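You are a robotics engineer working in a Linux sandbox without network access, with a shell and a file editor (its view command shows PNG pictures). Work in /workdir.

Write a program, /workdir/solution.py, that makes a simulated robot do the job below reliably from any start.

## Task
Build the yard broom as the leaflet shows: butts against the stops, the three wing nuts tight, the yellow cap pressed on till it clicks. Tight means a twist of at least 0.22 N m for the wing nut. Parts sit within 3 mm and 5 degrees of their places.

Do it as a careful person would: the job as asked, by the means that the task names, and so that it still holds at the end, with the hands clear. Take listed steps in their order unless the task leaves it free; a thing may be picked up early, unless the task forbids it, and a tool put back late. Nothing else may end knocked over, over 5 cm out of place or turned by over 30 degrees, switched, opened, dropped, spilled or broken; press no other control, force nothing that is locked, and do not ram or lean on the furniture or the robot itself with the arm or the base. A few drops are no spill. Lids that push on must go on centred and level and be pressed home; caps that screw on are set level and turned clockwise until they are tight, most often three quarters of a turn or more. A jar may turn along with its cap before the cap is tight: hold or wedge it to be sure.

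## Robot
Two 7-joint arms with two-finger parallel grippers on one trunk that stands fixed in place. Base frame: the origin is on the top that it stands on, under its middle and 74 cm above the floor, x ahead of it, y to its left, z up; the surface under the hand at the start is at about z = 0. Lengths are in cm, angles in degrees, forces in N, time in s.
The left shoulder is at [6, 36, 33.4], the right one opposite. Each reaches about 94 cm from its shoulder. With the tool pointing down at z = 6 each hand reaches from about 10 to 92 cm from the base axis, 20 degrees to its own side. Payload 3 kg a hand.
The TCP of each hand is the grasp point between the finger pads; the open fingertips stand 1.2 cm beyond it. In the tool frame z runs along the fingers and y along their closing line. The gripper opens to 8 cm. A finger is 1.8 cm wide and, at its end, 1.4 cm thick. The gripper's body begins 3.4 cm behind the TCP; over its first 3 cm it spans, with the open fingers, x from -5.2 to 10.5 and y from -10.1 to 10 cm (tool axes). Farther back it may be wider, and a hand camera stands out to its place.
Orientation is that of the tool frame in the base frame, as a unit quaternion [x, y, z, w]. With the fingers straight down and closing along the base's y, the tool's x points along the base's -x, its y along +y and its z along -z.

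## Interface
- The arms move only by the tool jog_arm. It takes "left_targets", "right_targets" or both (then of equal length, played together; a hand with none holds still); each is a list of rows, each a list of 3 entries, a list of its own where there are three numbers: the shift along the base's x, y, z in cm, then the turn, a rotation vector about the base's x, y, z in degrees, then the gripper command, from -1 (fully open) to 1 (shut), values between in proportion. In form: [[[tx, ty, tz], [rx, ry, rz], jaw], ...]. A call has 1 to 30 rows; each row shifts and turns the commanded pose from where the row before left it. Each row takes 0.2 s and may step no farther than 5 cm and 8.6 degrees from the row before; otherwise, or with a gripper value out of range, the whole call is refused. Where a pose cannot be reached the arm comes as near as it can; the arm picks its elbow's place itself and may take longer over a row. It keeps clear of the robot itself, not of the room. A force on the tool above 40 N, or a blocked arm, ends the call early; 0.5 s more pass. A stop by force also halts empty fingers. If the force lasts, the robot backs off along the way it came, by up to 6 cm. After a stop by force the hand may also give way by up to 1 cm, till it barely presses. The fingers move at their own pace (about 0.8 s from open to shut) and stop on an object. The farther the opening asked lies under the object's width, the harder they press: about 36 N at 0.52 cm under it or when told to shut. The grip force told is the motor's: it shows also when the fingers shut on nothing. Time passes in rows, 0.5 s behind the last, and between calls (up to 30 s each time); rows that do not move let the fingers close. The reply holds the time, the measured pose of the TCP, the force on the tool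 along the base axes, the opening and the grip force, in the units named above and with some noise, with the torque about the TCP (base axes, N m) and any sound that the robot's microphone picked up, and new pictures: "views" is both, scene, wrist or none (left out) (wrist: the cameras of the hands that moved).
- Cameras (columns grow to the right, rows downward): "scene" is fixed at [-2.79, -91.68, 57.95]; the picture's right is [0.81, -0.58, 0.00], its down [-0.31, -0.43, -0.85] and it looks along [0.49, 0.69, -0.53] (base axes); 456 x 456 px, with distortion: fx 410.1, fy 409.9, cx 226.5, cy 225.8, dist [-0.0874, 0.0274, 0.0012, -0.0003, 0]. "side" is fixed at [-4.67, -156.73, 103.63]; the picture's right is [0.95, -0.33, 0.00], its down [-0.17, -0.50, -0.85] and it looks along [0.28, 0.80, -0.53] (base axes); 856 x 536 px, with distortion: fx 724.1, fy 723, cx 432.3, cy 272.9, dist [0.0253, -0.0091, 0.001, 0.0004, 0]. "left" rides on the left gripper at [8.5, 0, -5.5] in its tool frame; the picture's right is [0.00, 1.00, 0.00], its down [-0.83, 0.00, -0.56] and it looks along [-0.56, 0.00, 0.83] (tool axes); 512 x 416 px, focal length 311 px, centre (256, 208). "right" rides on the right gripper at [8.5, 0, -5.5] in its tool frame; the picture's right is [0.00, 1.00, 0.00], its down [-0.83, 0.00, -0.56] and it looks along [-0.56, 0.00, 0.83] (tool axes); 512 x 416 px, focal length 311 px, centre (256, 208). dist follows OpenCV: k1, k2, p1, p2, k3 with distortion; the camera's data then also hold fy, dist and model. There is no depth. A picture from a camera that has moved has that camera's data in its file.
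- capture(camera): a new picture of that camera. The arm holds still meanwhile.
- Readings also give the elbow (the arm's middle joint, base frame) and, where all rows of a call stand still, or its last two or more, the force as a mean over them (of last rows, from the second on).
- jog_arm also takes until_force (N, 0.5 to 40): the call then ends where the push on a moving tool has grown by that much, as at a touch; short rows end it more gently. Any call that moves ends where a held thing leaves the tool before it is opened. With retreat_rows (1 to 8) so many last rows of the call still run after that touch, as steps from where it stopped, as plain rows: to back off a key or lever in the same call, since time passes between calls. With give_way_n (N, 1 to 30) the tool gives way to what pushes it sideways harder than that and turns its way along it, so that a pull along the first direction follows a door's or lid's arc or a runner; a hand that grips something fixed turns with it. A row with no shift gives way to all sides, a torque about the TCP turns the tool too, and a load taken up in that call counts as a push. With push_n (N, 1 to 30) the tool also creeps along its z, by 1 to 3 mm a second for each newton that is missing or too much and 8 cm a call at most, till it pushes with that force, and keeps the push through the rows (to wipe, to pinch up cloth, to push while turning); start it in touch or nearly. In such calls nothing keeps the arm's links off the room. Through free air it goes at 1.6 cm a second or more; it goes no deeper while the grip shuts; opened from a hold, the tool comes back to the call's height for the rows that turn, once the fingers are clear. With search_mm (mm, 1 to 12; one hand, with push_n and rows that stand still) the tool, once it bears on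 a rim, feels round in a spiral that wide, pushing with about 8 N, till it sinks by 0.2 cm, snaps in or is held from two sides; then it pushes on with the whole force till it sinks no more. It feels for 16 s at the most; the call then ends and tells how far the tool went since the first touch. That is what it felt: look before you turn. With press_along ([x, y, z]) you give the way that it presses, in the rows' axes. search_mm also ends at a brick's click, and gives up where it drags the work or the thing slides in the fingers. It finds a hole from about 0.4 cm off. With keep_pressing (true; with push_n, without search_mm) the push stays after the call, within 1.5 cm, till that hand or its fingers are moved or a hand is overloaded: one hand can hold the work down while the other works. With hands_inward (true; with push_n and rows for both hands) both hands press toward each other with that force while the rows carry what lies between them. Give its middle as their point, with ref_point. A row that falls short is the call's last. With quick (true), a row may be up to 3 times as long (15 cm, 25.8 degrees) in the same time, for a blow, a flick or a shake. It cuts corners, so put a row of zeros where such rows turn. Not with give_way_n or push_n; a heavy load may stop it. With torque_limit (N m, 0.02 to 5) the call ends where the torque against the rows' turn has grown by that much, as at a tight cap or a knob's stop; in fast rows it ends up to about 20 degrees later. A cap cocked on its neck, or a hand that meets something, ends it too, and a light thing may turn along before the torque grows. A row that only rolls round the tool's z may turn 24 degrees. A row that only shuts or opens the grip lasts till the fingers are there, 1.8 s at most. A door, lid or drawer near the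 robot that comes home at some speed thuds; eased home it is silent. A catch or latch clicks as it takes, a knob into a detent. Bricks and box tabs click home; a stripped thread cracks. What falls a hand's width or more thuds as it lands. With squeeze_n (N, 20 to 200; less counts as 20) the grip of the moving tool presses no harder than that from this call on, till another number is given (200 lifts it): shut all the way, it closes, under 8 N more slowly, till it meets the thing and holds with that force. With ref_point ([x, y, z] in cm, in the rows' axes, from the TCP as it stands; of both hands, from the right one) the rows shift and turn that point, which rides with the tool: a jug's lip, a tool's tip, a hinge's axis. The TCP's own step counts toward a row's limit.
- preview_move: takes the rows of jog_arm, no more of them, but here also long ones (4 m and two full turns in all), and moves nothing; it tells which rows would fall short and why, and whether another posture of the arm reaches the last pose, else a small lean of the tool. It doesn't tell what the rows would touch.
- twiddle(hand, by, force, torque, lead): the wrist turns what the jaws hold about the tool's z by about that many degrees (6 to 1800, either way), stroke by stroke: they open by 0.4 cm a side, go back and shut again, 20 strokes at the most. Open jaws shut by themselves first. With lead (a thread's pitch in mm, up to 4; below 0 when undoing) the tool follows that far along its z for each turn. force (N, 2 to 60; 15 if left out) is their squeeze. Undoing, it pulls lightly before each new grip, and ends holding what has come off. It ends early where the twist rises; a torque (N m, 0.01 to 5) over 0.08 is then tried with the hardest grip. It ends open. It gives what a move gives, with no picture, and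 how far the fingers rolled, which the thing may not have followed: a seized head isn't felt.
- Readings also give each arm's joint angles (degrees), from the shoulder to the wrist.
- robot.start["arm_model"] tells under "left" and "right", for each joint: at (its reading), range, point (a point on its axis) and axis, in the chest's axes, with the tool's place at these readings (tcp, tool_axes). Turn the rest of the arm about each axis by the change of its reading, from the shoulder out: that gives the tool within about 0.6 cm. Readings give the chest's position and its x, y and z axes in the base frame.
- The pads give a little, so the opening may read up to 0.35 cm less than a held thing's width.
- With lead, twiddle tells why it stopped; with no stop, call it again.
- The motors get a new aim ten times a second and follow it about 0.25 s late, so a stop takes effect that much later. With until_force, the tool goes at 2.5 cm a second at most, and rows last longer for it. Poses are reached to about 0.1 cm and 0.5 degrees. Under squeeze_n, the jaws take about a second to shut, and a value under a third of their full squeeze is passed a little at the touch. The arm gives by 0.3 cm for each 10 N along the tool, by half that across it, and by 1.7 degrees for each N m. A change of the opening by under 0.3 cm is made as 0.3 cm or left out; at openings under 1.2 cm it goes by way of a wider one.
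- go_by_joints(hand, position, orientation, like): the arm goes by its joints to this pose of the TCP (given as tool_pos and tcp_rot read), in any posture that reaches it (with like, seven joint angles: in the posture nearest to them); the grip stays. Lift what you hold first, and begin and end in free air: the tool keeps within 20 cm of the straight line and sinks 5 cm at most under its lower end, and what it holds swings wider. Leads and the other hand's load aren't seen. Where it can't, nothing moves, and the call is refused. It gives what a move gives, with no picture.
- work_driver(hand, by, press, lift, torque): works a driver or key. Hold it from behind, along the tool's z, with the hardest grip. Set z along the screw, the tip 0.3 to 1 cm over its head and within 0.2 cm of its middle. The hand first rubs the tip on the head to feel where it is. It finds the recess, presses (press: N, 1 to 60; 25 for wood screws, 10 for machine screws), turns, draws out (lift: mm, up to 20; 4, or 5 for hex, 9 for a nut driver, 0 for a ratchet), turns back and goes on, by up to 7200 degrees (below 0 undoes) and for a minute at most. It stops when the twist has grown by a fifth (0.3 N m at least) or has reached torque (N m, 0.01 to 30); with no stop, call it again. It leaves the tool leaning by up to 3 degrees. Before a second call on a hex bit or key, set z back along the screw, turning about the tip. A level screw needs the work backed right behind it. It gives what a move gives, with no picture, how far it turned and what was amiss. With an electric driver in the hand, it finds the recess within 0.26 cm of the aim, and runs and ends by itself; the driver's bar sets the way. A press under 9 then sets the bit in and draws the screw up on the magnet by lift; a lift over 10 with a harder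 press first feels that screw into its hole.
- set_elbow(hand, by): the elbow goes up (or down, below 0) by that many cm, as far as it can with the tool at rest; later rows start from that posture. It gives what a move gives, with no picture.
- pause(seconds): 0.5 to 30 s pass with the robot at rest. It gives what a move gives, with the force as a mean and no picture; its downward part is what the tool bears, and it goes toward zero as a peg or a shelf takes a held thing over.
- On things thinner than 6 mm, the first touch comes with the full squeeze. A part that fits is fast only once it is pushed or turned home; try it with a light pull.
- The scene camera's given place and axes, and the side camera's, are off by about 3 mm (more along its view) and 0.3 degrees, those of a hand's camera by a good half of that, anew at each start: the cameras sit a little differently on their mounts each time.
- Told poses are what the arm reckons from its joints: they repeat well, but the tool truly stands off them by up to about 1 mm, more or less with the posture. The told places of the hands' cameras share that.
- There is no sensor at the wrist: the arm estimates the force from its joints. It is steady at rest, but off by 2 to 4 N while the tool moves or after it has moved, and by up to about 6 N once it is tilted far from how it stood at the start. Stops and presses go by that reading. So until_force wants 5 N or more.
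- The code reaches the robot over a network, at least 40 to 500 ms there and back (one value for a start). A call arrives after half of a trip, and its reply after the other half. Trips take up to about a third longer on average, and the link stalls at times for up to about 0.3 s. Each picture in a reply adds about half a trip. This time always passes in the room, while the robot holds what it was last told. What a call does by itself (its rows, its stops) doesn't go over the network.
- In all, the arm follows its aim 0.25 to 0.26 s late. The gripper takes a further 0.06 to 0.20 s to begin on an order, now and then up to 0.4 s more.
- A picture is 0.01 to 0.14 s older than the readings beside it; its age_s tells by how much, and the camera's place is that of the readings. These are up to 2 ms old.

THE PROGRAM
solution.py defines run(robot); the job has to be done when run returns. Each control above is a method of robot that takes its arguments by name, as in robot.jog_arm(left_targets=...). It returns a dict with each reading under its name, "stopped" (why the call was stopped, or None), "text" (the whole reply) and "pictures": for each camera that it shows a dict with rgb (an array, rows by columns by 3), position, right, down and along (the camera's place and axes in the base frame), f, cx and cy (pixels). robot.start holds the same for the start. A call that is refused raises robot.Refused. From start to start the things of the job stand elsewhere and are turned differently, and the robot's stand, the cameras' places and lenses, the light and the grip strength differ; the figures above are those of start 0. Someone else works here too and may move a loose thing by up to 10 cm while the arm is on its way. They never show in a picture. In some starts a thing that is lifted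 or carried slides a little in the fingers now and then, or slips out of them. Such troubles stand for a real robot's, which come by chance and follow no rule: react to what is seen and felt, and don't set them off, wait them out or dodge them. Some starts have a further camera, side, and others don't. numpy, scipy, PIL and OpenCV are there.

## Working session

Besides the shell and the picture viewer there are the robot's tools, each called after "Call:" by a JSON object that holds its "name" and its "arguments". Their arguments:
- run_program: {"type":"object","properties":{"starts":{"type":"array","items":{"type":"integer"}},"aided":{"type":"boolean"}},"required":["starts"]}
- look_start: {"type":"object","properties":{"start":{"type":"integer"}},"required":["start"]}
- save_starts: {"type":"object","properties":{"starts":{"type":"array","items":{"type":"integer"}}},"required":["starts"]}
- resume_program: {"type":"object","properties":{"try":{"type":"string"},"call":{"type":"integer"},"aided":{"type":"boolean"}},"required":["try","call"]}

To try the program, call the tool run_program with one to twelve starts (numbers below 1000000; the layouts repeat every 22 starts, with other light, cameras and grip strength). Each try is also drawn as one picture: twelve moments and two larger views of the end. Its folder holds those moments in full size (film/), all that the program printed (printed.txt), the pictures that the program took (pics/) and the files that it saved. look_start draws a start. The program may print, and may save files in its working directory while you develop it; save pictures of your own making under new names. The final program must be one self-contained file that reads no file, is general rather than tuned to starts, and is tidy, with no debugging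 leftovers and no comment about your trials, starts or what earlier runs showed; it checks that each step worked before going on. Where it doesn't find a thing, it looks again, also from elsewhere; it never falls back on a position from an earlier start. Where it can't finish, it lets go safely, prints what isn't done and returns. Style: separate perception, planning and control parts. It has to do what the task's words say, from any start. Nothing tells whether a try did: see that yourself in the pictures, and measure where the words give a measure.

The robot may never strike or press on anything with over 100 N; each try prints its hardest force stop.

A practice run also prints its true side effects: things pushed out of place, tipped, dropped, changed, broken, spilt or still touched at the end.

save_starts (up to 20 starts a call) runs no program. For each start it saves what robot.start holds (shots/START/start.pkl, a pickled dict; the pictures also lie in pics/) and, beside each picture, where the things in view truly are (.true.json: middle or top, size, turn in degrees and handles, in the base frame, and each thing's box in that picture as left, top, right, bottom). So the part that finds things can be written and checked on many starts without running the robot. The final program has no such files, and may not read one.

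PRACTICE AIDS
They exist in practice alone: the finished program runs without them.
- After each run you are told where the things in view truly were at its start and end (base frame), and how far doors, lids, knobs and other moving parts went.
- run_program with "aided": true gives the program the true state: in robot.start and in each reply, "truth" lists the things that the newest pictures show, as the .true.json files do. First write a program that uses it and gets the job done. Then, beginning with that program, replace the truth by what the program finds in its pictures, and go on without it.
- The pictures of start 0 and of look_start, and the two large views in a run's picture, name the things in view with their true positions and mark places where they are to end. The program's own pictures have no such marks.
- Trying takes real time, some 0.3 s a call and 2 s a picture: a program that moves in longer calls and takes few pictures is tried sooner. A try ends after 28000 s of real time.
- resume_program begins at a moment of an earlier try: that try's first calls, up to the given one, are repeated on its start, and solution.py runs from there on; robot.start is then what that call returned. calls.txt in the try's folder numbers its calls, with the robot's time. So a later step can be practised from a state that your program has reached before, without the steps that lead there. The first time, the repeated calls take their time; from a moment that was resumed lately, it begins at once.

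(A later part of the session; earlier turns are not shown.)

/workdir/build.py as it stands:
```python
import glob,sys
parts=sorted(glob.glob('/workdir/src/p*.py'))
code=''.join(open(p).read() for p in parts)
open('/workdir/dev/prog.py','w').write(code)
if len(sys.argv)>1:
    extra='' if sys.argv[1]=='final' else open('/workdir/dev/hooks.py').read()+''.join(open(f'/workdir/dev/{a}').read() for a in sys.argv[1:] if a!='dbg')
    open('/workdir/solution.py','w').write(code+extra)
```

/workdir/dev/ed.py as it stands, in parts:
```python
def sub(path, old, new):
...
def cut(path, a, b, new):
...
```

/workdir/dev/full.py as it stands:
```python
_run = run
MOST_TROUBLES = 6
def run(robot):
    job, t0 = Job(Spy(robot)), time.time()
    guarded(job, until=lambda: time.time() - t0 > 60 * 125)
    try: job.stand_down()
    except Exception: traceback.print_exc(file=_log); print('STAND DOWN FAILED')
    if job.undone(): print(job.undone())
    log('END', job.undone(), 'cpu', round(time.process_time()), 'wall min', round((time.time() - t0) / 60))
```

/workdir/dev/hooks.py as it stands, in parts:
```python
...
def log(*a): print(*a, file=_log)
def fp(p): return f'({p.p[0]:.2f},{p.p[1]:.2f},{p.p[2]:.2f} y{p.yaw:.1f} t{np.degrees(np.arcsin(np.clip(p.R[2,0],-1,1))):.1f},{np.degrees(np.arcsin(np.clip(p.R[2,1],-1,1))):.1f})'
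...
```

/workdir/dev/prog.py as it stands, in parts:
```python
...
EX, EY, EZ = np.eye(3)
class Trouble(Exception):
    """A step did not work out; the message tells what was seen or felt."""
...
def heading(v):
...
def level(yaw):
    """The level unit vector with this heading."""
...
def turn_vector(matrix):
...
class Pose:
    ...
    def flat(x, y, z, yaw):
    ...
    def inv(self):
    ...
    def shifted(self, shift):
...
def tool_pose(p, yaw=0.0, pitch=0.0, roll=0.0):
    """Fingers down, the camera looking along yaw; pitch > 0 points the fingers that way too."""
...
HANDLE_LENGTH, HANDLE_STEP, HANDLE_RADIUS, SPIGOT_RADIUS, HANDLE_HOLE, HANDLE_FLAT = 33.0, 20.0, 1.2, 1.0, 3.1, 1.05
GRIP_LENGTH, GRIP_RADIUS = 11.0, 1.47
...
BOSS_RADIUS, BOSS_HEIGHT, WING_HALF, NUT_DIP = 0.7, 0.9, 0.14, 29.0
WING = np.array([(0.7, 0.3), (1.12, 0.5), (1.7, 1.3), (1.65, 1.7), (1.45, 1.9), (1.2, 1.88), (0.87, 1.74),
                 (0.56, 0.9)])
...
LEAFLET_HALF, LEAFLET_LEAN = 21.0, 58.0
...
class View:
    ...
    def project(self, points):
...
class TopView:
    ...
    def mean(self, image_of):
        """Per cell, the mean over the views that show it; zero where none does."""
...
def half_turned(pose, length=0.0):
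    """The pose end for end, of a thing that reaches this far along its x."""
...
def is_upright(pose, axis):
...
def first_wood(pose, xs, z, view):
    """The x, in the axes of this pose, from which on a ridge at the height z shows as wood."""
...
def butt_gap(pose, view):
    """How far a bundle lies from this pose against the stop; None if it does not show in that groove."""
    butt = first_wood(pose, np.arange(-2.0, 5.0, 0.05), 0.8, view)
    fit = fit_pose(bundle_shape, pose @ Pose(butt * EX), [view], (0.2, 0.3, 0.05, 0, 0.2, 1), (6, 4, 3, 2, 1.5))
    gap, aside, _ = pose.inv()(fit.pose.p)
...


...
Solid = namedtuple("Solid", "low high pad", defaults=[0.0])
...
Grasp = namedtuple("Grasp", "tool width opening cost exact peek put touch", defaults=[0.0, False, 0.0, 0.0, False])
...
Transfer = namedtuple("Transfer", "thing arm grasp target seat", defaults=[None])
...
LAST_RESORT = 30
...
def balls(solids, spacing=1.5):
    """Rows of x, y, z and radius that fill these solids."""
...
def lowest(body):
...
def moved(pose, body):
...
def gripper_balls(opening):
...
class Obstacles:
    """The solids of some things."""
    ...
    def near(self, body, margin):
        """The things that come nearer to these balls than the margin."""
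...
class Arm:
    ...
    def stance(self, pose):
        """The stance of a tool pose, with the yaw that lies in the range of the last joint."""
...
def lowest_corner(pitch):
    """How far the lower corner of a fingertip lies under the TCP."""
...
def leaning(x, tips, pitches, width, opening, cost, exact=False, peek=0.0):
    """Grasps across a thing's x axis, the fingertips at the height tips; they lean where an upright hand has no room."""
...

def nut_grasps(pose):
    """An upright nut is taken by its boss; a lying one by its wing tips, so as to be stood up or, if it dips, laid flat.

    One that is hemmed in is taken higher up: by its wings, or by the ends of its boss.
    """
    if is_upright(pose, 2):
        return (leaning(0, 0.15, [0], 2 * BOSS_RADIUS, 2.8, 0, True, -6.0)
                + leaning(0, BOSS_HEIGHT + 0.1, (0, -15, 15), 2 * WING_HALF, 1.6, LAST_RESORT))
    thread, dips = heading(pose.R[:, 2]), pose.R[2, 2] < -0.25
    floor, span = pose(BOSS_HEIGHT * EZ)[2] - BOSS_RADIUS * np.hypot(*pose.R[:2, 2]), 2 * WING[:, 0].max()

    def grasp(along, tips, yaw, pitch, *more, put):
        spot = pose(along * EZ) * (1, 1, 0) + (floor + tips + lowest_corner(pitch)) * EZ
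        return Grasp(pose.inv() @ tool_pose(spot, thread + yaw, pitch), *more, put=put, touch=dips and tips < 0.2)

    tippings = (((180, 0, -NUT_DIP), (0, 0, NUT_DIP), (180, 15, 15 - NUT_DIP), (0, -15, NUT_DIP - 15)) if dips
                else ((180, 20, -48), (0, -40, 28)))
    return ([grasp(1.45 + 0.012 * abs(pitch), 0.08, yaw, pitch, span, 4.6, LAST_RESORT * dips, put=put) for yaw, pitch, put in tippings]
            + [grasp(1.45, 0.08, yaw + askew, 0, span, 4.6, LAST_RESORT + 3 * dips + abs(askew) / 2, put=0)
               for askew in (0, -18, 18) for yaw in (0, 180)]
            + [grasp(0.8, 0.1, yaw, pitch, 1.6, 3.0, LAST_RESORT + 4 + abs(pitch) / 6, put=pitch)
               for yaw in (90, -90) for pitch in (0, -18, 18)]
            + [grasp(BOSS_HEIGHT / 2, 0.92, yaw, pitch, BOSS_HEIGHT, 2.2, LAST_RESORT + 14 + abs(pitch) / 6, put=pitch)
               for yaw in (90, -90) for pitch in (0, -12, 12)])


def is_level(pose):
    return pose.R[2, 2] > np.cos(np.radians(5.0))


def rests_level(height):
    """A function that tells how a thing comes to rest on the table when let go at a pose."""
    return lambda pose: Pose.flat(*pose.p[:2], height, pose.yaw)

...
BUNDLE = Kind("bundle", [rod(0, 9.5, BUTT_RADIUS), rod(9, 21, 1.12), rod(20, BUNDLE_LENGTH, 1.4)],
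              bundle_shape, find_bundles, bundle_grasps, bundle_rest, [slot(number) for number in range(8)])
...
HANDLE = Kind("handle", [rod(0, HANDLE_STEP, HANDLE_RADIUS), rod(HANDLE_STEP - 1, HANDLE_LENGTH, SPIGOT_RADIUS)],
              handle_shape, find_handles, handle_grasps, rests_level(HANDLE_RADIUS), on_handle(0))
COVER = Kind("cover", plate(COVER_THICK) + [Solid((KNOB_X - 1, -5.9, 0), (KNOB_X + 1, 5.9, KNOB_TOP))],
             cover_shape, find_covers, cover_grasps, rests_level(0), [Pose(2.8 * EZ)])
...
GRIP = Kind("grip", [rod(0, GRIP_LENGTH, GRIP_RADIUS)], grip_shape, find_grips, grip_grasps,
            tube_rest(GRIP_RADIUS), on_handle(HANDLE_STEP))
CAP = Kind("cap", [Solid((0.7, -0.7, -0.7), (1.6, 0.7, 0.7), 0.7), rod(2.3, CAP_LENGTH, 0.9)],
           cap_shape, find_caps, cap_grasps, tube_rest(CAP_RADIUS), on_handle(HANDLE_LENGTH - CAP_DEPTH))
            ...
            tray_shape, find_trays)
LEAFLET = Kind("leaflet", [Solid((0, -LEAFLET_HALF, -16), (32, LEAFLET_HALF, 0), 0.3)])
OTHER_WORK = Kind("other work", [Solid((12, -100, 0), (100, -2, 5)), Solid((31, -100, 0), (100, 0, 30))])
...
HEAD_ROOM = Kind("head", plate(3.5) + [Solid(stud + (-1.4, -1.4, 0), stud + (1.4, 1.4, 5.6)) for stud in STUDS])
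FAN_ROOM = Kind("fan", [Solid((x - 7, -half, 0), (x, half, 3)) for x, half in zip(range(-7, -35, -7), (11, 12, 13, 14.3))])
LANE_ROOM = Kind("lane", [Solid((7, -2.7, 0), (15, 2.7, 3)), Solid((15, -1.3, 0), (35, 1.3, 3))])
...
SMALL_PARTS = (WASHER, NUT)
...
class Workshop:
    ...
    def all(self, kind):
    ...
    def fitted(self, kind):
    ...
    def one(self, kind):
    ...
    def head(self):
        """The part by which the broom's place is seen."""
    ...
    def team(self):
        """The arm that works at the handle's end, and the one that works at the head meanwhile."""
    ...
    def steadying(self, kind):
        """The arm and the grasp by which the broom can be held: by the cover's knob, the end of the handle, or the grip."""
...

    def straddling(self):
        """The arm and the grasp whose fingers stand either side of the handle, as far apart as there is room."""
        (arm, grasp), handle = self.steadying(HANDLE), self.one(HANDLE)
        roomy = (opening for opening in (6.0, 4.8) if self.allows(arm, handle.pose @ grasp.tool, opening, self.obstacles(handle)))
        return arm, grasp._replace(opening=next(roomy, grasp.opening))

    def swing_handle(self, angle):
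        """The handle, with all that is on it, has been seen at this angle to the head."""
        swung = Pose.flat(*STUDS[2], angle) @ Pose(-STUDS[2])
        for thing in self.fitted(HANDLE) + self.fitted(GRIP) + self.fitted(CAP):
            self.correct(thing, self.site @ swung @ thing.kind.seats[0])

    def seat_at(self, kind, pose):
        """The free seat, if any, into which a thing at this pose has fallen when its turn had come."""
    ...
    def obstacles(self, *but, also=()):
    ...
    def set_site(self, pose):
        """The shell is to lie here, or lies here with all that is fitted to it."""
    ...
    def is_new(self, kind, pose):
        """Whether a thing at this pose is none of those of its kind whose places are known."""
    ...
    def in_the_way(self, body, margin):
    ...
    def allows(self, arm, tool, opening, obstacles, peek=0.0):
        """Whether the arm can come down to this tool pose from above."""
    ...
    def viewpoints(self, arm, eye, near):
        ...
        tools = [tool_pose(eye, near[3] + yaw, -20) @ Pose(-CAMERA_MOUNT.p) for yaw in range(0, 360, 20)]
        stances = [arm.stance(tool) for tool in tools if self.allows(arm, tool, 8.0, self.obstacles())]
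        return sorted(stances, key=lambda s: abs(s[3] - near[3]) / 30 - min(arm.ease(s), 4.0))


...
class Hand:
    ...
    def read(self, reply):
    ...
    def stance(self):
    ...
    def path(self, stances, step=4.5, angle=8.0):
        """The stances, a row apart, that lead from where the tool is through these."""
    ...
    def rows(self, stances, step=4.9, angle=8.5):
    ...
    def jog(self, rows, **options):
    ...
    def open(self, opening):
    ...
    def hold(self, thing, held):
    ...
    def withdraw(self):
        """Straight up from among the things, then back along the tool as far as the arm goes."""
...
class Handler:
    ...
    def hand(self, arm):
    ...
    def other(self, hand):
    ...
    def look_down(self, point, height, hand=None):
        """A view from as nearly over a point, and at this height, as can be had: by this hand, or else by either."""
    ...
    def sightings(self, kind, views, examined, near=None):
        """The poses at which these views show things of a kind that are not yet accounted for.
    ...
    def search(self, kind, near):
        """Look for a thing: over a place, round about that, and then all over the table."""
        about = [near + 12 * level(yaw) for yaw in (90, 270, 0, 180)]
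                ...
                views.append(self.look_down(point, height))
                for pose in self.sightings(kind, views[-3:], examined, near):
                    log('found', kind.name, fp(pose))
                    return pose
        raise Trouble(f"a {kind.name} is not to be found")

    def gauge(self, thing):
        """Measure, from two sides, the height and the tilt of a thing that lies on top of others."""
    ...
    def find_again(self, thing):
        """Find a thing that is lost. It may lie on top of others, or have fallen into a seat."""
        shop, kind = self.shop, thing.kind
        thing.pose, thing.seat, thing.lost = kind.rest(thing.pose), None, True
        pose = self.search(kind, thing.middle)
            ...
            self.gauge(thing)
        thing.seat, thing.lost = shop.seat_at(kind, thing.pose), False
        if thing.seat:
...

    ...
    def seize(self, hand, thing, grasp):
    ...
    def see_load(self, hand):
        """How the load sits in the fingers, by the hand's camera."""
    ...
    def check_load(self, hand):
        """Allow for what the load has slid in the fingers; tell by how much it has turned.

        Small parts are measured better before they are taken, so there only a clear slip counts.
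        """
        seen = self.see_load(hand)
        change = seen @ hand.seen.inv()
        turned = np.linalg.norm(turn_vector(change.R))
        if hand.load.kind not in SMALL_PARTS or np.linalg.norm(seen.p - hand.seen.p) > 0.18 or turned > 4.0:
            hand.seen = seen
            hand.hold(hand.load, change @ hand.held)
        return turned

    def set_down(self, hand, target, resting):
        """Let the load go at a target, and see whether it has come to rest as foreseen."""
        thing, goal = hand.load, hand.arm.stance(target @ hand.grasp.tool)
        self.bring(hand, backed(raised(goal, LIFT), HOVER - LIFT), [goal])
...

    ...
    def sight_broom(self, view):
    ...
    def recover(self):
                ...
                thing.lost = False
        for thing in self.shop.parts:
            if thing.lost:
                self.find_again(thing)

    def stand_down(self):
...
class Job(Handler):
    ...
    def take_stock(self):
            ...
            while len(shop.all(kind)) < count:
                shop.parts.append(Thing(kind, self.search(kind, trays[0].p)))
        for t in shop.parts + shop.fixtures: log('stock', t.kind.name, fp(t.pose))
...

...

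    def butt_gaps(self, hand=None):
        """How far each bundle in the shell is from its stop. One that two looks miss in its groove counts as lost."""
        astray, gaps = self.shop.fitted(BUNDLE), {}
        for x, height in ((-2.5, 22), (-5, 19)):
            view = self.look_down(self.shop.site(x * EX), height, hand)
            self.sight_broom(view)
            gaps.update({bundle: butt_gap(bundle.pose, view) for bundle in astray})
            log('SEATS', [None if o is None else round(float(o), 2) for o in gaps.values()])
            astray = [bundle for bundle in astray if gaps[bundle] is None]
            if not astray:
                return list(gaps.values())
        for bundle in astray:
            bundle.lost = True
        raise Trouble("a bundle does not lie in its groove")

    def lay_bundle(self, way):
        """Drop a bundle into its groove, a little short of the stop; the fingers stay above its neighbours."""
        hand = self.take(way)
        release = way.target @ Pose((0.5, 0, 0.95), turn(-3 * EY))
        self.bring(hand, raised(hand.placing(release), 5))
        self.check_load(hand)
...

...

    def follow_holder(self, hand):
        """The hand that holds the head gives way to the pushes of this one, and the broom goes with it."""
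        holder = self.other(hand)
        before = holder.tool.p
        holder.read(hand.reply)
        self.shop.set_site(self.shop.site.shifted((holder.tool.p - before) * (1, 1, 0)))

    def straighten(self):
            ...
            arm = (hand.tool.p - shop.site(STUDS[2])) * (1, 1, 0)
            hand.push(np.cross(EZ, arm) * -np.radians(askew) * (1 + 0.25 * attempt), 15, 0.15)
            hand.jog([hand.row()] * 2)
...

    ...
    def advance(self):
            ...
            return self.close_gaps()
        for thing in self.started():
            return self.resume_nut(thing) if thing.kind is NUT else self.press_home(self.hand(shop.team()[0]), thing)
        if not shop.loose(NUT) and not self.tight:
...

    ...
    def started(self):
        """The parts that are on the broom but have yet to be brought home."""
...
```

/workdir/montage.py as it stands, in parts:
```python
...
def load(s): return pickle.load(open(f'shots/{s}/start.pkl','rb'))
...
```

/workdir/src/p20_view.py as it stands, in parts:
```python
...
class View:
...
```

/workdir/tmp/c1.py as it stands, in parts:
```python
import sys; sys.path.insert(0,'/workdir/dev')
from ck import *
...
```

```bash
cd /workdir && for s in 46 48 49 50 52 56; do echo "== $s"; grep "^tight after" runs/042_start$s/log.txt | sed 's/tight after //; s/ t0.0,0.0)//; s/,0.00 / /' | awk '{printf "%s/%.0f %s %s | ", $1,$2,$(NF-1),$NF}'; echo; done; grep -n "^def leaning" -A12 src/p40_plan.py; grep -n "^def lowest_corner" -A4 src/p40*.py; grep -n "    def choose_site" -A30 src/p40_plan.py
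```

```text
== 46
2/72 (40.75,7.08 y92.4 | 3/56 (40.42,7.23 y88.0 | 2/32 (40.48,7.08 y88.3 | 0/31 (40.36,7.12 y87.9 | 0/33 (40.39,7.22 y87.9 | 0/32 (40.39,7.15 y87.9 | 
== 48
2/63 (37.64,15.19 y84.9 | 3/35 (37.72,15.17 y80.5 | 2/14 (37.40,15.18 y80.8 | 0/32 (37.43,15.26 y80.4 | 0/33 (37.55,15.27 y80.2 | 0/49 (37.36,15.17 y80.4 | 
== 49
2/40 (33.78,7.82 y81.4 | 9/-37 (33.95,7.78 y80.8 | 1/172 (34.37,8.20 y78.5 | 0/35 (34.53,8.14 y78.7 | 0/34 (34.53,8.05 y78.6 | 0/70 (34.46,8.22 y78.5 | 0/32 (34.53,8.16 y78.7 | 0/32 (34.54,8.16 y78.6 | 0/32 (34.59,8.29 y78.7 | 
== 50
9/-20 (35.83,1.03 y-55.3 | 8/20 (35.67,1.23 y-55.4 | 5/121 (35.90,0.46 y-58.1 | 0/35 (35.84,0.46 y-58.0 | 0/32 (35.87,0.70 y-58.4 | 0/94 (35.87,0.63 y-58.4 | 0/34 (35.88,0.60 y-58.4 | 0/32 (35.85,0.72 y-58.6 | 0/76 (35.81,0.65 y-58.5 | 0/34 (35.77,0.60 y-58.5 | 0/34 (35.80,0.78 y-58.7 | 0/38 (35.82,0.70 y-58.9 | 
== 52
2/70 (39.20,17.00 y88.7 | 3/63 (38.95,16.98 y84.3 | 1/127 (38.99,16.87 y84.4 | 0/33 (39.02,16.86 y84.4 | 0/33 (38.92,16.78 y84.2 | 1/-64 (38.86,16.82 y84.1 | 0/36 (38.95,16.83 y84.2 | 0/33 (38.93,16.81 y84.1 | 0/31 (38.85,16.77 y84.1 | 
== 56
2/70 (33.64,7.28 y48.6 | 3/10 (33.50,7.65 y44.1 | 2/10 (33.57,7.58 y44.1 | 0/30 (33.56,7.44 y44.3 | 0/5 (33.54,7.50 y44.2 | 0/41 (33.54,7.39 y44.2 | 
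264:def leaning(x, tips, pitches, width, opening, cost, exact=False, peek=0.0):
265-    """Grasps across a thing's x axis, the fingertips at the height tips; they lean where an upright hand has no room."""
266-    return [Grasp(tool_pose((x, 0, tips + lowest_corner(pitch)), yaw, pitch), width, opening, cost + abs(pitch) / 10,
267-                  exact, peek, pitch) for pitch in pitches for yaw in (0, 180)]
268-
269-
270-def shell_grasps(pose):
271-    """By the walls of the handle's channel or, where those are out of reach, by a stud."""
272-    return (leaning(2.3, SHELL_FLOOR + 0.12, [0], 3.34, 5.0, 0, True)
273-            + [grasp for x in (2.5, 5.9) for grasp in leaning(x, SHELL_FLOOR + 0.08, (-18, -10, 10, 18), 3.34, 5.0, 2 * x, True)]
274-            + [Grasp(tool_pose(stud + (STOP_TOP + 0.2 + FINGERTIP) * EZ, yaw), 2 * STUD_RADIUS, 2.4, LAST_RESORT)
275-               for stud in STUDS[:2] for yaw in (0, 180)])
276-
259:def lowest_corner(pitch):
260-    """How far the lower corner of a fingertip lies under the TCP."""
261-    return FINGERTIP * np.cos(np.radians(pitch)) + 0.9 * abs(np.sin(np.radians(pitch)))
262-
263-
695:    def choose_site(self):
696-        """The best of the first few likely sites at which the whole job can be done."""
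697-        workable = []
698-        for cost, site in self.likely_sites(12):
699-            try:
700-                workable.append((cost + self.rehearse(site), site))
701-                log('site', fp(site), round(cost, 1), round(workable[-1][0], 1))
702-            except Trouble as trouble:
703-                log('site', fp(site), round(cost, 1), trouble)
704-                continue
705-            if len(workable) == 3:
706-                break
707-        if not workable:
708-            raise Trouble("there is no room to build the broom")
709-        self.site = min(workable, key=lambda choice: choice[0])[1]
710-
711-    def parking_stance(self, arm):
712-        """High up and drawn in, turned away from the other arm, as far as the wall lets hand and elbow."""
713-        walls, pinch = Obstacles(self.all(WALL)), np.clip(27 - arm.wall + arm.shoulder[1], 0, 10)
714-        for yaw in np.sign(arm.shoulder[1]) * np.arange(50, -31, -10):
715-            stance = np.r_[arm.shoulder[:2] + (32 + pinch) * level(yaw)[:2], 42 - 0.6 * pinch, yaw, 0, 0]
716-            if not walls.near(moved(stance_pose(stance), gripper_balls(8.0)), 6.0):
717-                break
718-        return stance
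719-
720-    def allows(self, arm, tool, opening, obstacles, peek=0.0):
721-        """Whether the arm can come down to this tool pose from above."""
722-        if tool.R[2, 2] > -0.3 or np.linalg.norm((tool.p - arm.shoulder)[:2]) > 90:
723-            return False
724-        stance, hand = arm.stance(tool), gripper_balls(round(opening, 1))
725-        body, above = moved(tool, hand), [backed(stance, HOVER), backed(stance, HOVER, peek)]
```

```bash
cd /workdir && cat > tmp/e1.py <<'E'
import sys; sys.path.insert(0,'/workdir/dev')
from ed import *
# A
sub('p70','''        holder = self.other(hand)
        before = holder.tool.p
        holder.read(hand.reply)
        self.shop.set_site(self.shop.site.shifted((holder.tool.p - before) * (1, 1, 0)))
''','''        holder = self.other(hand)
        before = holder.tool.p
        holder.read(max(hand.reply, holder.reply, key=lambda reply: reply["clock"]))
        self.shop.set_site(self.shop.site.shifted((holder.tool.p - before) * (1, 1, 0)))
''')
# B
cut('p70','    def butt_gaps(self','    def lay_bundle(self','''    def butt_gaps(self, hand=None):
        """How far each bundle in the shell is from its stop. One that a look from right above misses counts as lost."""
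        gaps = dict.fromkeys(self.shop.fitted(BUNDLE))

        def measure(point, height):
            view = self.look_down(point, height, hand)
            self.sight_broom(view)
            gaps.update({bundle: butt_gap(bundle.pose, view) for bundle, gap in gaps.items() if gap is None})
            log('SEATS', [None if o is None else round(float(o), 2) for o in gaps.values()])

        measure(np.mean([bundle.pose(2.5 * EX) for bundle in gaps], axis=0), 22)
        for bundle in gaps:
            if gaps[bundle] is None:
                measure(bundle.pose(4 * EX), 19)
                bundle.lost = gaps[bundle] is None
        if None in gaps.values():
            raise Trouble("a bundle does not lie in its groove")
        return list(gaps.values())

''')
sub('p30','''    butt = first_wood(pose, np.arange(-2.0, 5.0, 0.05), 0.8, view)
''','''    if not view.shows(pose([(x, y, 0) for x in (-1, 6) for y in (-1.3, 1.3)])).all():
        return None
    butt = first_wood(pose, np.arange(-2.0, 5.0, 0.05), 0.8, view)
''')
# C
sub('p60','''        for thing in self.shop.parts:
            if thing.lost:
                self.find_again(thing)
''','''        lost = [thing for thing in self.shop.parts if thing.lost]
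        for thing in lost:
            thing.seat = None
        for thing in lost:
            self.find_again(thing)
''')
# D
sub('p60','''        """Look for a thing: over a place, round about that, and then all over the table."""''',
'''        """What might be a thing that is looked for: over a place, round about that, and then all over the table."""''')
sub('p60','''                for pose in self.sightings(kind, views[-3:], examined, near):
                    log('found', kind.name, fp(pose))
                    return pose
''','''                yield from self.sightings(kind, views[-3:], examined, near)
''')
sub('p70','self.search(kind, trays[0].p)','next(self.search(kind, trays[0].p))')
cut('p60','        thing.pose, thing.seat, thing.lost = kind.rest(thing.pose), None, True','        thing.seat, thing.lost = shop.seat_at(','''        before = thing.pose = kind.rest(thing.pose)
        thing.seat, thing.lost = None, True
        try:
            for pose in self.search(kind, thing.middle):
                log('found', kind.name, fp(pose))
                reversed_ = kind is GRIP and pose.R[:, 0] @ before.R[:, 0] < 0 and not is_upright(pose, 0)
                thing.pose = half_turned(pose, GRIP_LENGTH) if reversed_ else pose
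                if (kind not in (*SMALL_PARTS, CAP) and not is_upright(pose, 0)
                        and (lowest(thing.body) > 0.3 or not is_level(pose) or shop.obstacles(thing).near(thing.body, -0.2))):
                    self.gauge(thing)
                if shop.is_new(kind, thing.pose):
                    break
                thing.pose = before
        except Trouble:
            thing.pose = before
            raise
        thing.roll *= np.linalg.norm(thing.pose.p - before.p) < 1.0
''')
# slide of small parts
cut('p60','        """Allow for what the load has slid','    def set_down(','''        """Allow for what the load has slid in the fingers; tell by how much it has turned.

        One picture does not tell which way a small part has slid, so that has to be put back and taken anew.
        """
        seen = self.see_load(hand)
        change = seen @ hand.seen.inv()
        turned = np.linalg.norm(turn_vector(change.R))
        if hand.load.kind not in SMALL_PARTS:
            hand.seen = seen
            hand.hold(hand.load, change @ hand.held)
        elif np.linalg.norm(seen.p - hand.seen.p) > 0.25 or turned > 6.0:
            raise Trouble(f"the {hand.load.kind.name} has slid in the fingers")
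        return turned

''')
# F
sub('p70',"-np.radians(askew) * (1 + 0.25 * attempt), 15, 0.15)","-np.radians(askew) * (0.7 + 0.15 * attempt), 15, 0.15)")
# G
cut('p40','    def straddling(self):','    def swing_handle(','''    def straddling(self):
        """The arm and the grasp whose fingers stand either side of the handle. It leans back to leave room at the head."""
        arm, handle = self.team()[0], self.one(HANDLE)
        for (yaw, pitch), x, opening in itertools.product(((180, 22), (0, -25), (180, 12), (180, 0), (0, 0)), (30, 27, 24), (6.0, 4.4)):
            tool = tool_pose((x, 0, lowest_corner(pitch) - 0.65), yaw, pitch)
            if self.allows(arm, handle.pose @ tool, opening, self.obstacles(handle)):
                return arm, Grasp(tool, 2 * SPIGOT_RADIUS, opening)
        return self.steadying(HANDLE)

''')
# I
sub('p40','''        stances = [arm.stance(tool) for tool in tools if self.allows(arm, tool, 8.0, self.obstacles())]
''','''        obstacles = self.obstacles()
        stances = [arm.stance(tool) for tool in tools
                   if self.allows(arm, tool, 8.0, obstacles) and not obstacles.near(moved(tool, gripper_balls(8.0)), 1.5)]
''')
sub('p40',"(32, LEAFLET_HALF, 0), 0.3)])","(32, LEAFLET_HALF, 0), 0.3),\n                           Solid((10, -LEAFLET_HALF, -16), (32, LEAFLET_HALF, 0), 0.9)])")
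# E
cut('p40','def nut_grasps(pose):','def is_level(','''def nut_grasps(pose):
    """An upright nut is taken by its boss; a lying one by its wing tips, so as to be stood up or, if it dips, laid flat.

    One that is hemmed in is taken askew, or higher up. Taken end to end, it would stay wedged on the finger between its wings.
    """
    if is_upright(pose, 2):
        return (leaning(0, 0.15, [0], 2 * BOSS_RADIUS, 2.8, 0, True, -6.0)
                + leaning(0, BOSS_HEIGHT + 0.1, (0, -15, 15), 2 * WING_HALF, 1.6, LAST_RESORT))
    thread, dips = heading(pose.R[:, 2]), pose.R[2, 2] < -0.25
    floor, span = pose(BOSS_HEIGHT * EZ)[2] - BOSS_RADIUS * np.hypot(*pose.R[:2, 2]), 2 * WING[:, 0].max()
    outline = pose([(side * x, 0, z) for x, z in [(BOSS_RADIUS, 0), *WING] for side in (1, -1)])

    def grasp(point, tips, yaw, pitch, *more, put):
        spot = point * (1, 1, 0) + (floor + tips + lowest_corner(pitch)) * EZ
        return Grasp(pose.inv() @ tool_pose(spot, thread + yaw, pitch), *more, put=put, touch=dips and tips < 0.2)

    def pinch(askew, yaw, pitch):
        across = outline @ level(thread + askew + 90)
        middle = outline[[across.argmin(), across.argmax()]].mean(0) - 0.012 * pitch * level(thread + askew + yaw)
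        cost = LAST_RESORT + 3 * dips + abs(askew) / 6 + abs(pitch) / 6
        return grasp(middle, 0.08, askew + yaw, pitch, np.ptp(across), np.ptp(across) + 1.2, cost, put=pitch)

    tippings = (((180, 0, -NUT_DIP), (0, 0, NUT_DIP), (180, 15, 15 - NUT_DIP), (0, -15, NUT_DIP - 15)) if dips
                else ((180, 20, -48), (0, -40, 28)))
    return ([grasp(pose((1.45 + 0.012 * abs(pitch)) * EZ), 0.08, yaw, pitch, span, 4.6, LAST_RESORT * dips, put=put)
             for yaw, pitch, put in tippings]
            + [pinch(askew, yaw, 0) for askew in (0, -18, 18, -38, 38) for yaw in (0, 180)]
            + [pinch(askew, yaw, pitch) for askew in (-56, 56) for yaw in (0, 180) for pitch in (0, -15, 15)]
            + [grasp(pose(BOSS_HEIGHT / 2 * EZ), 1.0, yaw, pitch, BOSS_HEIGHT, 2.2, LAST_RESORT + 20 + abs(pitch) / 6, put=pitch)
               for yaw in (90, -90) for pitch in (0, -12, 12)])


''')
E
python3 tmp/e1.py; grep -n "def shows\|def inside\|def project\|def sees\|def visible" -A8 src/p20_view.py | head -50; grep -n "^def tool_pose" -A4 src/p40*.py; grep -n "^Grasp" -A3 src/p40*.py; grep -n "class Workshop" -A14 src/p40*.py; grep -n "^HEAD_ROOM\|^BROOM" -A2 src/p40*.py; cat dev/ed.py | head -20
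```

```text
52:    def project(self, points):
53-        local = (np.asarray(points, float) - self.eye.p) @ self.eye.R
54-        return local[..., :2] / np.maximum(local[..., 2:], 0.05) * self.focal + self.centre
55-
56-    def on_level(self, pixels, z):
57-        """Where the rays of these pixels meet the height z."""
58-        flat = (np.asarray(pixels, float) - self.centre) / self.focal
59-        rays = np.concatenate([flat, np.ones_like(flat[..., :1])], -1) @ self.eye.R.T
60-        return self.eye.p + rays * (z - self.eye.p[2]) / np.minimum(rays[..., 2:], -1e-3)
--
69:    def shows(self, pixels, border=3):
70-        far = np.array(self.clear.shape[::-1]) - 1 - border
71-        inside = np.all((pixels >= border) & (pixels <= far), axis=-1)
72-        return inside & (self.sample(self.clear, pixels, cv2.INTER_NEAREST) > 0)
73-
74-    def cue(self, name):
75-        """The picture as one number a pixel (three for "any") that marks a kind of surface."""
76-        if name not in self._cues:
77-            red, green, blue = np.moveaxis(self.rgb, -1, 0)
13:Grasp = namedtuple("Grasp", "tool width opening cost exact peek put touch", defaults=[0.0, False, 0.0, 0.0, False])
14-# A transfer takes a thing to a target on the table or, with a seat, into the broom.
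15-Transfer = namedtuple("Transfer", "thing arm grasp target seat", defaults=[None])
16-
493:class Workshop:
494-    """What is known of the table, and the plans that follow from it."""
495-
496-    def __init__(self, arms):
497-        self.arms = arms
498-        self.parts = []
499-        self.fixtures = [Thing(ARM_BASE, Pose(arm.shoulder * (1, 1, 0))) for arm in arms]
500-        self.fixtures += [Thing(POLE, Pose()), Thing(WALL, Pose((87.5, 0, 0)))]
501-        self.site = None
502-        self.barriers, self.refused, self.caution, self.dragging = {}, [], CAUTION, False
503-
504-    def furnish(self, tray, leaflet, wall, tips):
505-        """Note the fixtures. The table beyond the bundles' tips is left to the other work."""
506-        self.parts = []
507-        self.fixtures[4:] = [Thing(TRAY, tray), Thing(LEAFLET, leaflet @ Pose(R=turn(-LEAFLET_LEAN * EY))),
447:HEAD_ROOM = Kind("head", plate(3.5) + [Solid(stud + (-1.4, -1.4, 0), stud + (1.4, 1.4, 5.6)) for stud in STUDS])
448-FAN_ROOM = Kind("fan", [Solid((x - 7, -half, 0), (x, half, 3)) for x, half in zip(range(-7, -35, -7), (11, 12, 13, 14.3))])
449-LANE_ROOM = Kind("lane", [Solid((7, -2.7, 0), (15, 2.7, 3)), Solid((15, -1.3, 0), (35, 1.3, 3))])
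def sub(path, old, new):
    path='/workdir/src/'+[f for f in __import__('os').listdir('/workdir/src') if f.startswith(path)][0]
    s=open(path).read()
    assert s.count(old)==1, (path, s.count(old), old[:60])
    open(path,'w').write(s.replace(old,new))
def cut(path, a, b, new):
    path='/workdir/src/'+[f for f in __import__('os').listdir('/workdir/src') if f.startswith(path)][0]
    s=open(path).read()
    assert s.count(a)==1, (path, s.count(a), a)
    i=s.index(a); j=s.index(b,i+1) if b else len(s)
    open(path,'w').write(s[:i]+new+s[j:])
```

```bash
cd /workdir && cat > tmp/e1.py <<'E'
import sys; sys.path.insert(0,'/workdir/dev')
from ed import *
sub('p30',"view.shows(pose([(x, y, 0) for x in (-1, 6) for y in (-1.3, 1.3)])).all()","view.shows(view.project(pose([(x, y, 0) for x in (-1, 6) for y in (-1.3, 1.3)]))).all()")
sub('p40',"        self.site = None\n","        self.site = self.planned = None\n")
sub('p40',"        self.site = min(workable, key=lambda choice: choice[0])[1]\n","        self.site = self.planned = min(workable, key=lambda choice: choice[0])[1]\n")
sub('p40','''    def swing_handle(self, angle):''','''    def way_back(self):
        """A slide by the cover's knob to where the broom was to be built, if it has been moved and that place is still free."""
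        ends, cover, fixed = np.outer((-30, 35), EX), self.one(COVER), Obstacles(self.fixtures)
        if (not cover.seat or np.linalg.norm(self.site(ends) - self.planned(ends), axis=1).max() < 6.0
                or self.in_the_way(moved(self.planned, balls(HEAD_ROOM.solids + FAN_ROOM.solids + LANE_ROOM.solids)), 0.0)):
            return None
        target = self.planned @ cover.seat
        picks = self.picks(cover, cover.pose, without=[thing for thing in self.parts if thing.seat])
        ways = [Transfer(cover, arm, grasp, target) for arm, grasp in picks
                if self.allows(arm, target @ grasp.tool, grasp.opening, fixed)]
        return min(ways, key=lambda way: way.grasp.cost, default=None)

    def swing_handle(self, angle):''')
sub('p70','''    def follow_holder(self, hand):''','''    def slide_back(self, way):
        """Slide the broom along the table to where it was to be built."""
        shop, hand = self.shop, self.hand(way.arm)
        self.seize(hand, way.thing, way.grasp)
        held = hand.tool.inv() @ rests_level(0)(way.thing.pose)
        goal = hand.arm.stance(shop.planned @ held.inv())
        hand.jog(hand.rows([goal], 1.0, 2.5)[:30], until_force=20)
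        shop.set_site(rests_level(0)(hand.tool @ held))
        shop.planned = shop.site
        hand.open(way.grasp.opening)
        hand.withdraw()

    def follow_holder(self, hand):''')
sub('p70','''        for thing in self.started():
            return self.resume_nut''','''        way = shop.way_back()
        if way:
            return self.slide_back(way)
        for thing in self.started():
            return self.resume_nut''')
E
python3 tmp/e1.py; python3 build.py full.py; grep -n "    def rehearse" -A22 src/p40*.py; grep -n "    def side_step" -A52 src/p40*.py
```

```text
699:    def rehearse(self, site):
700-        """Play the whole job through in thought; tell how much has to go by way of the table."""
701-        shop, cost = copy.copy(self), 0.0
702-        shop.parts, shop.site = [copy.copy(thing) for thing in self.parts], site
703-        if not all([shop.steadying(HANDLE), shop.steadying(COVER), *(shop.team()[1] in shop.turners(s) for s in NUT.seats[::6])]):
704-            raise Trouble("the nuts are out of reach")
705-        for _ in range(MOST_MOVES):
706-            way = shop.next_move()
707-            if way is None:
708-                return cost
709-            way.thing.seat = way.seat
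710-            way.thing.pose = way.target if way.seat else way.thing.kind.rest(way.target)
711-            cost += 0 if way.seat else 8.0 if way.grasp.opening == 0 else 3.0 if way.thing.kind in (WASHER, BAR) else 0.6
712-            if cost > 45:
713-                break
714-            log('   ', way.thing.kind.name, way.arm.side, 'IN' if way.seat else way.thing.middle[:2])
715-        raise Trouble("the plan leads nowhere")
716-
717-    def choose_site(self):
718-        """The best of the first few likely sites at which the whole job can be done."""
719-        workable = []
720-        for cost, site in self.likely_sites(12):
721-            try:
822:    def side_step(self, thing, seats=None):
823-        """A move of a thing to where it can be fitted from, or at least nearer to that; None if there is none.
824-
825-        Without seats it must go in any case, and any place will do from which it can be taken again.
826-        """
827-        wanted, rooms = seats or self.free_seats(thing.kind), self.rooms(thing.kind)
828-        takers = self.fitters(thing, wanted) or self.arms
829-        picks = sorted(self.picks(thing, thing.pose), key=lambda pick: self.effort(Transfer(thing, *pick, thing.pose)))
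830-
831-        def merit(pose):
832-            if any(self.fittings(thing, self.picks(thing, pose, exact=True, also=rooms), wanted)):
833-                return 3
834-            arms = [arm for arm, _ in self.picks(thing, pose, also=rooms, under=LAST_RESORT)]
835-            return bool(arms) + any(arm in takers for arm in arms)
836-
837-        best = (merit(thing.pose) if seats else 0, None)
838-        for count, way in enumerate(itertools.islice(self.parkings(thing, picks, takers) if picks else (), 150)):
839-            best = max(best, (merit(thing.kind.rest(way.target)), way), key=lambda choice: choice[0])
840-            if best[0] == 3 or best[1] and (count > 60 or way.grasp.cost >= LAST_RESORT and best[0] == 2):
841-                break
842-        return best[1]
843-
844-    def drag(self, thing):
845-        """A pull of a thing, under the shut fingers, to where it can be taken or has more room; None if there is none."""
846-        others, body, middle = self.obstacles(thing), thing.body, thing.middle
847-        gaps = others.gaps(body, 2.0)
848-        top = np.max((body[:, 2] + body[:, 3])[np.linalg.norm((body[:, :3] - middle)[:, :2], axis=1) < 1.6])
849-        tools = [tool_pose((*middle[:2], top), yaw, pitch) @ Pose((-0.9 * np.sign(pitch), aside, -FINGERTIP))
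850-                 for aside in (0, 0.8, -0.8) for pitch in (0, -20, 20) for yaw in thing.pose.yaw + np.arange(90, 450, 30)]
851-        touches = [(arm, tool) for tool in tools for arm in self.arms if self.allows(arm, tool, 0.0, others)]
852-        merits = []
853-        for yaw, length in itertools.product(thing.pose.yaw + np.arange(0, 360, 30), (2.0, 4.0, 7.0)) if touches else ():
854-            shift = length * level(yaw)
855-            steps = [body + (*share * shift, 0) for share in np.linspace(0.2, 1, 5)]
856-            if np.all(others.gaps(np.vstack(steps), 2.0) > np.minimum(gaps, 0.2) - 0.15):
857-                costs = [grasp.cost for _, grasp in self.picks(thing, thing.pose.shifted(shift))]
858-                merits.append((np.sum(others.gaps(steps[-1], 2.0) - gaps) + 10 - min(costs, default=60) / 6 - length / 5, shift))
859-        for merit, shift in sorted(merits, key=lambda choice: -choice[0]):
860-            for arm, tool in touches[:24] if merit > 0 else ():
861-                if all(self.allows(arm, tool.shifted(share * shift), 0.0, others) for share in (0.5, 1)):
862-                    return Transfer(thing, arm, Grasp(thing.pose.inv() @ tool, 0.0, 0.0, touch=True), thing.pose.shifted(shift))
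863-
864-    def rolling(self, handle):
865-        """A stroke of the shut fingers across the handle that rolls its hole toward the top; None if there is no room."""
866-        others = self.obstacles(handle)
867-        aside = HANDLE_RADIUS * np.radians(np.clip(handle.roll, -70, 70)) + 0.2 * np.sign(handle.roll)
868-        shift = aside * handle.pose.R[:, 1]
869-        for x, yaw, arm in itertools.product((15, 12.5, 17.5), (90, -90), self.arms):
870-            tool = tool_pose((x, -aside / 4, HANDLE_RADIUS + FINGERTIP), yaw)
871-            if (not others.near(handle.body + (*shift, 0), 0.1)
872-                    and all(self.allows(arm, (handle.pose @ tool).shifted(share * shift), 0.0, others) for share in (0, 1))):
873-                return Transfer(handle, arm, Grasp(tool, 0.0, 0.0, touch=True), handle.pose.shifted(shift))
874-        return None
```

```bash
cd /workdir; ls; wc src/*.py
```

```text
build.py
dev
montage.py
pics
runs
shots
solution.py
src
start0
t1.py
tmp
truths.py
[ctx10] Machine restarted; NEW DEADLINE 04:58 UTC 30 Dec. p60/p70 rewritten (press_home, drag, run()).
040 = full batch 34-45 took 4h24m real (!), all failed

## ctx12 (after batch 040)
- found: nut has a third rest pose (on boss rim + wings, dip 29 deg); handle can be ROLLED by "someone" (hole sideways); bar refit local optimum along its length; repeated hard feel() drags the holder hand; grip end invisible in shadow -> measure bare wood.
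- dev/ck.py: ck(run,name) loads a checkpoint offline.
    95    342   2673 src/p00_head.py
   212   1423  10137 src/p10_shapes.py
   239   1551  12308 src/p20_view.py
   406   2938  22148 src/p30_find.py
   998   7489  58870 src/p40_plan.py
   159    824   7482 src/p50_control.py
   322   1749  16500 src/p60_handle.py
   505   2509  24479 src/p70_job.py
  2936  18825 154597 total
```

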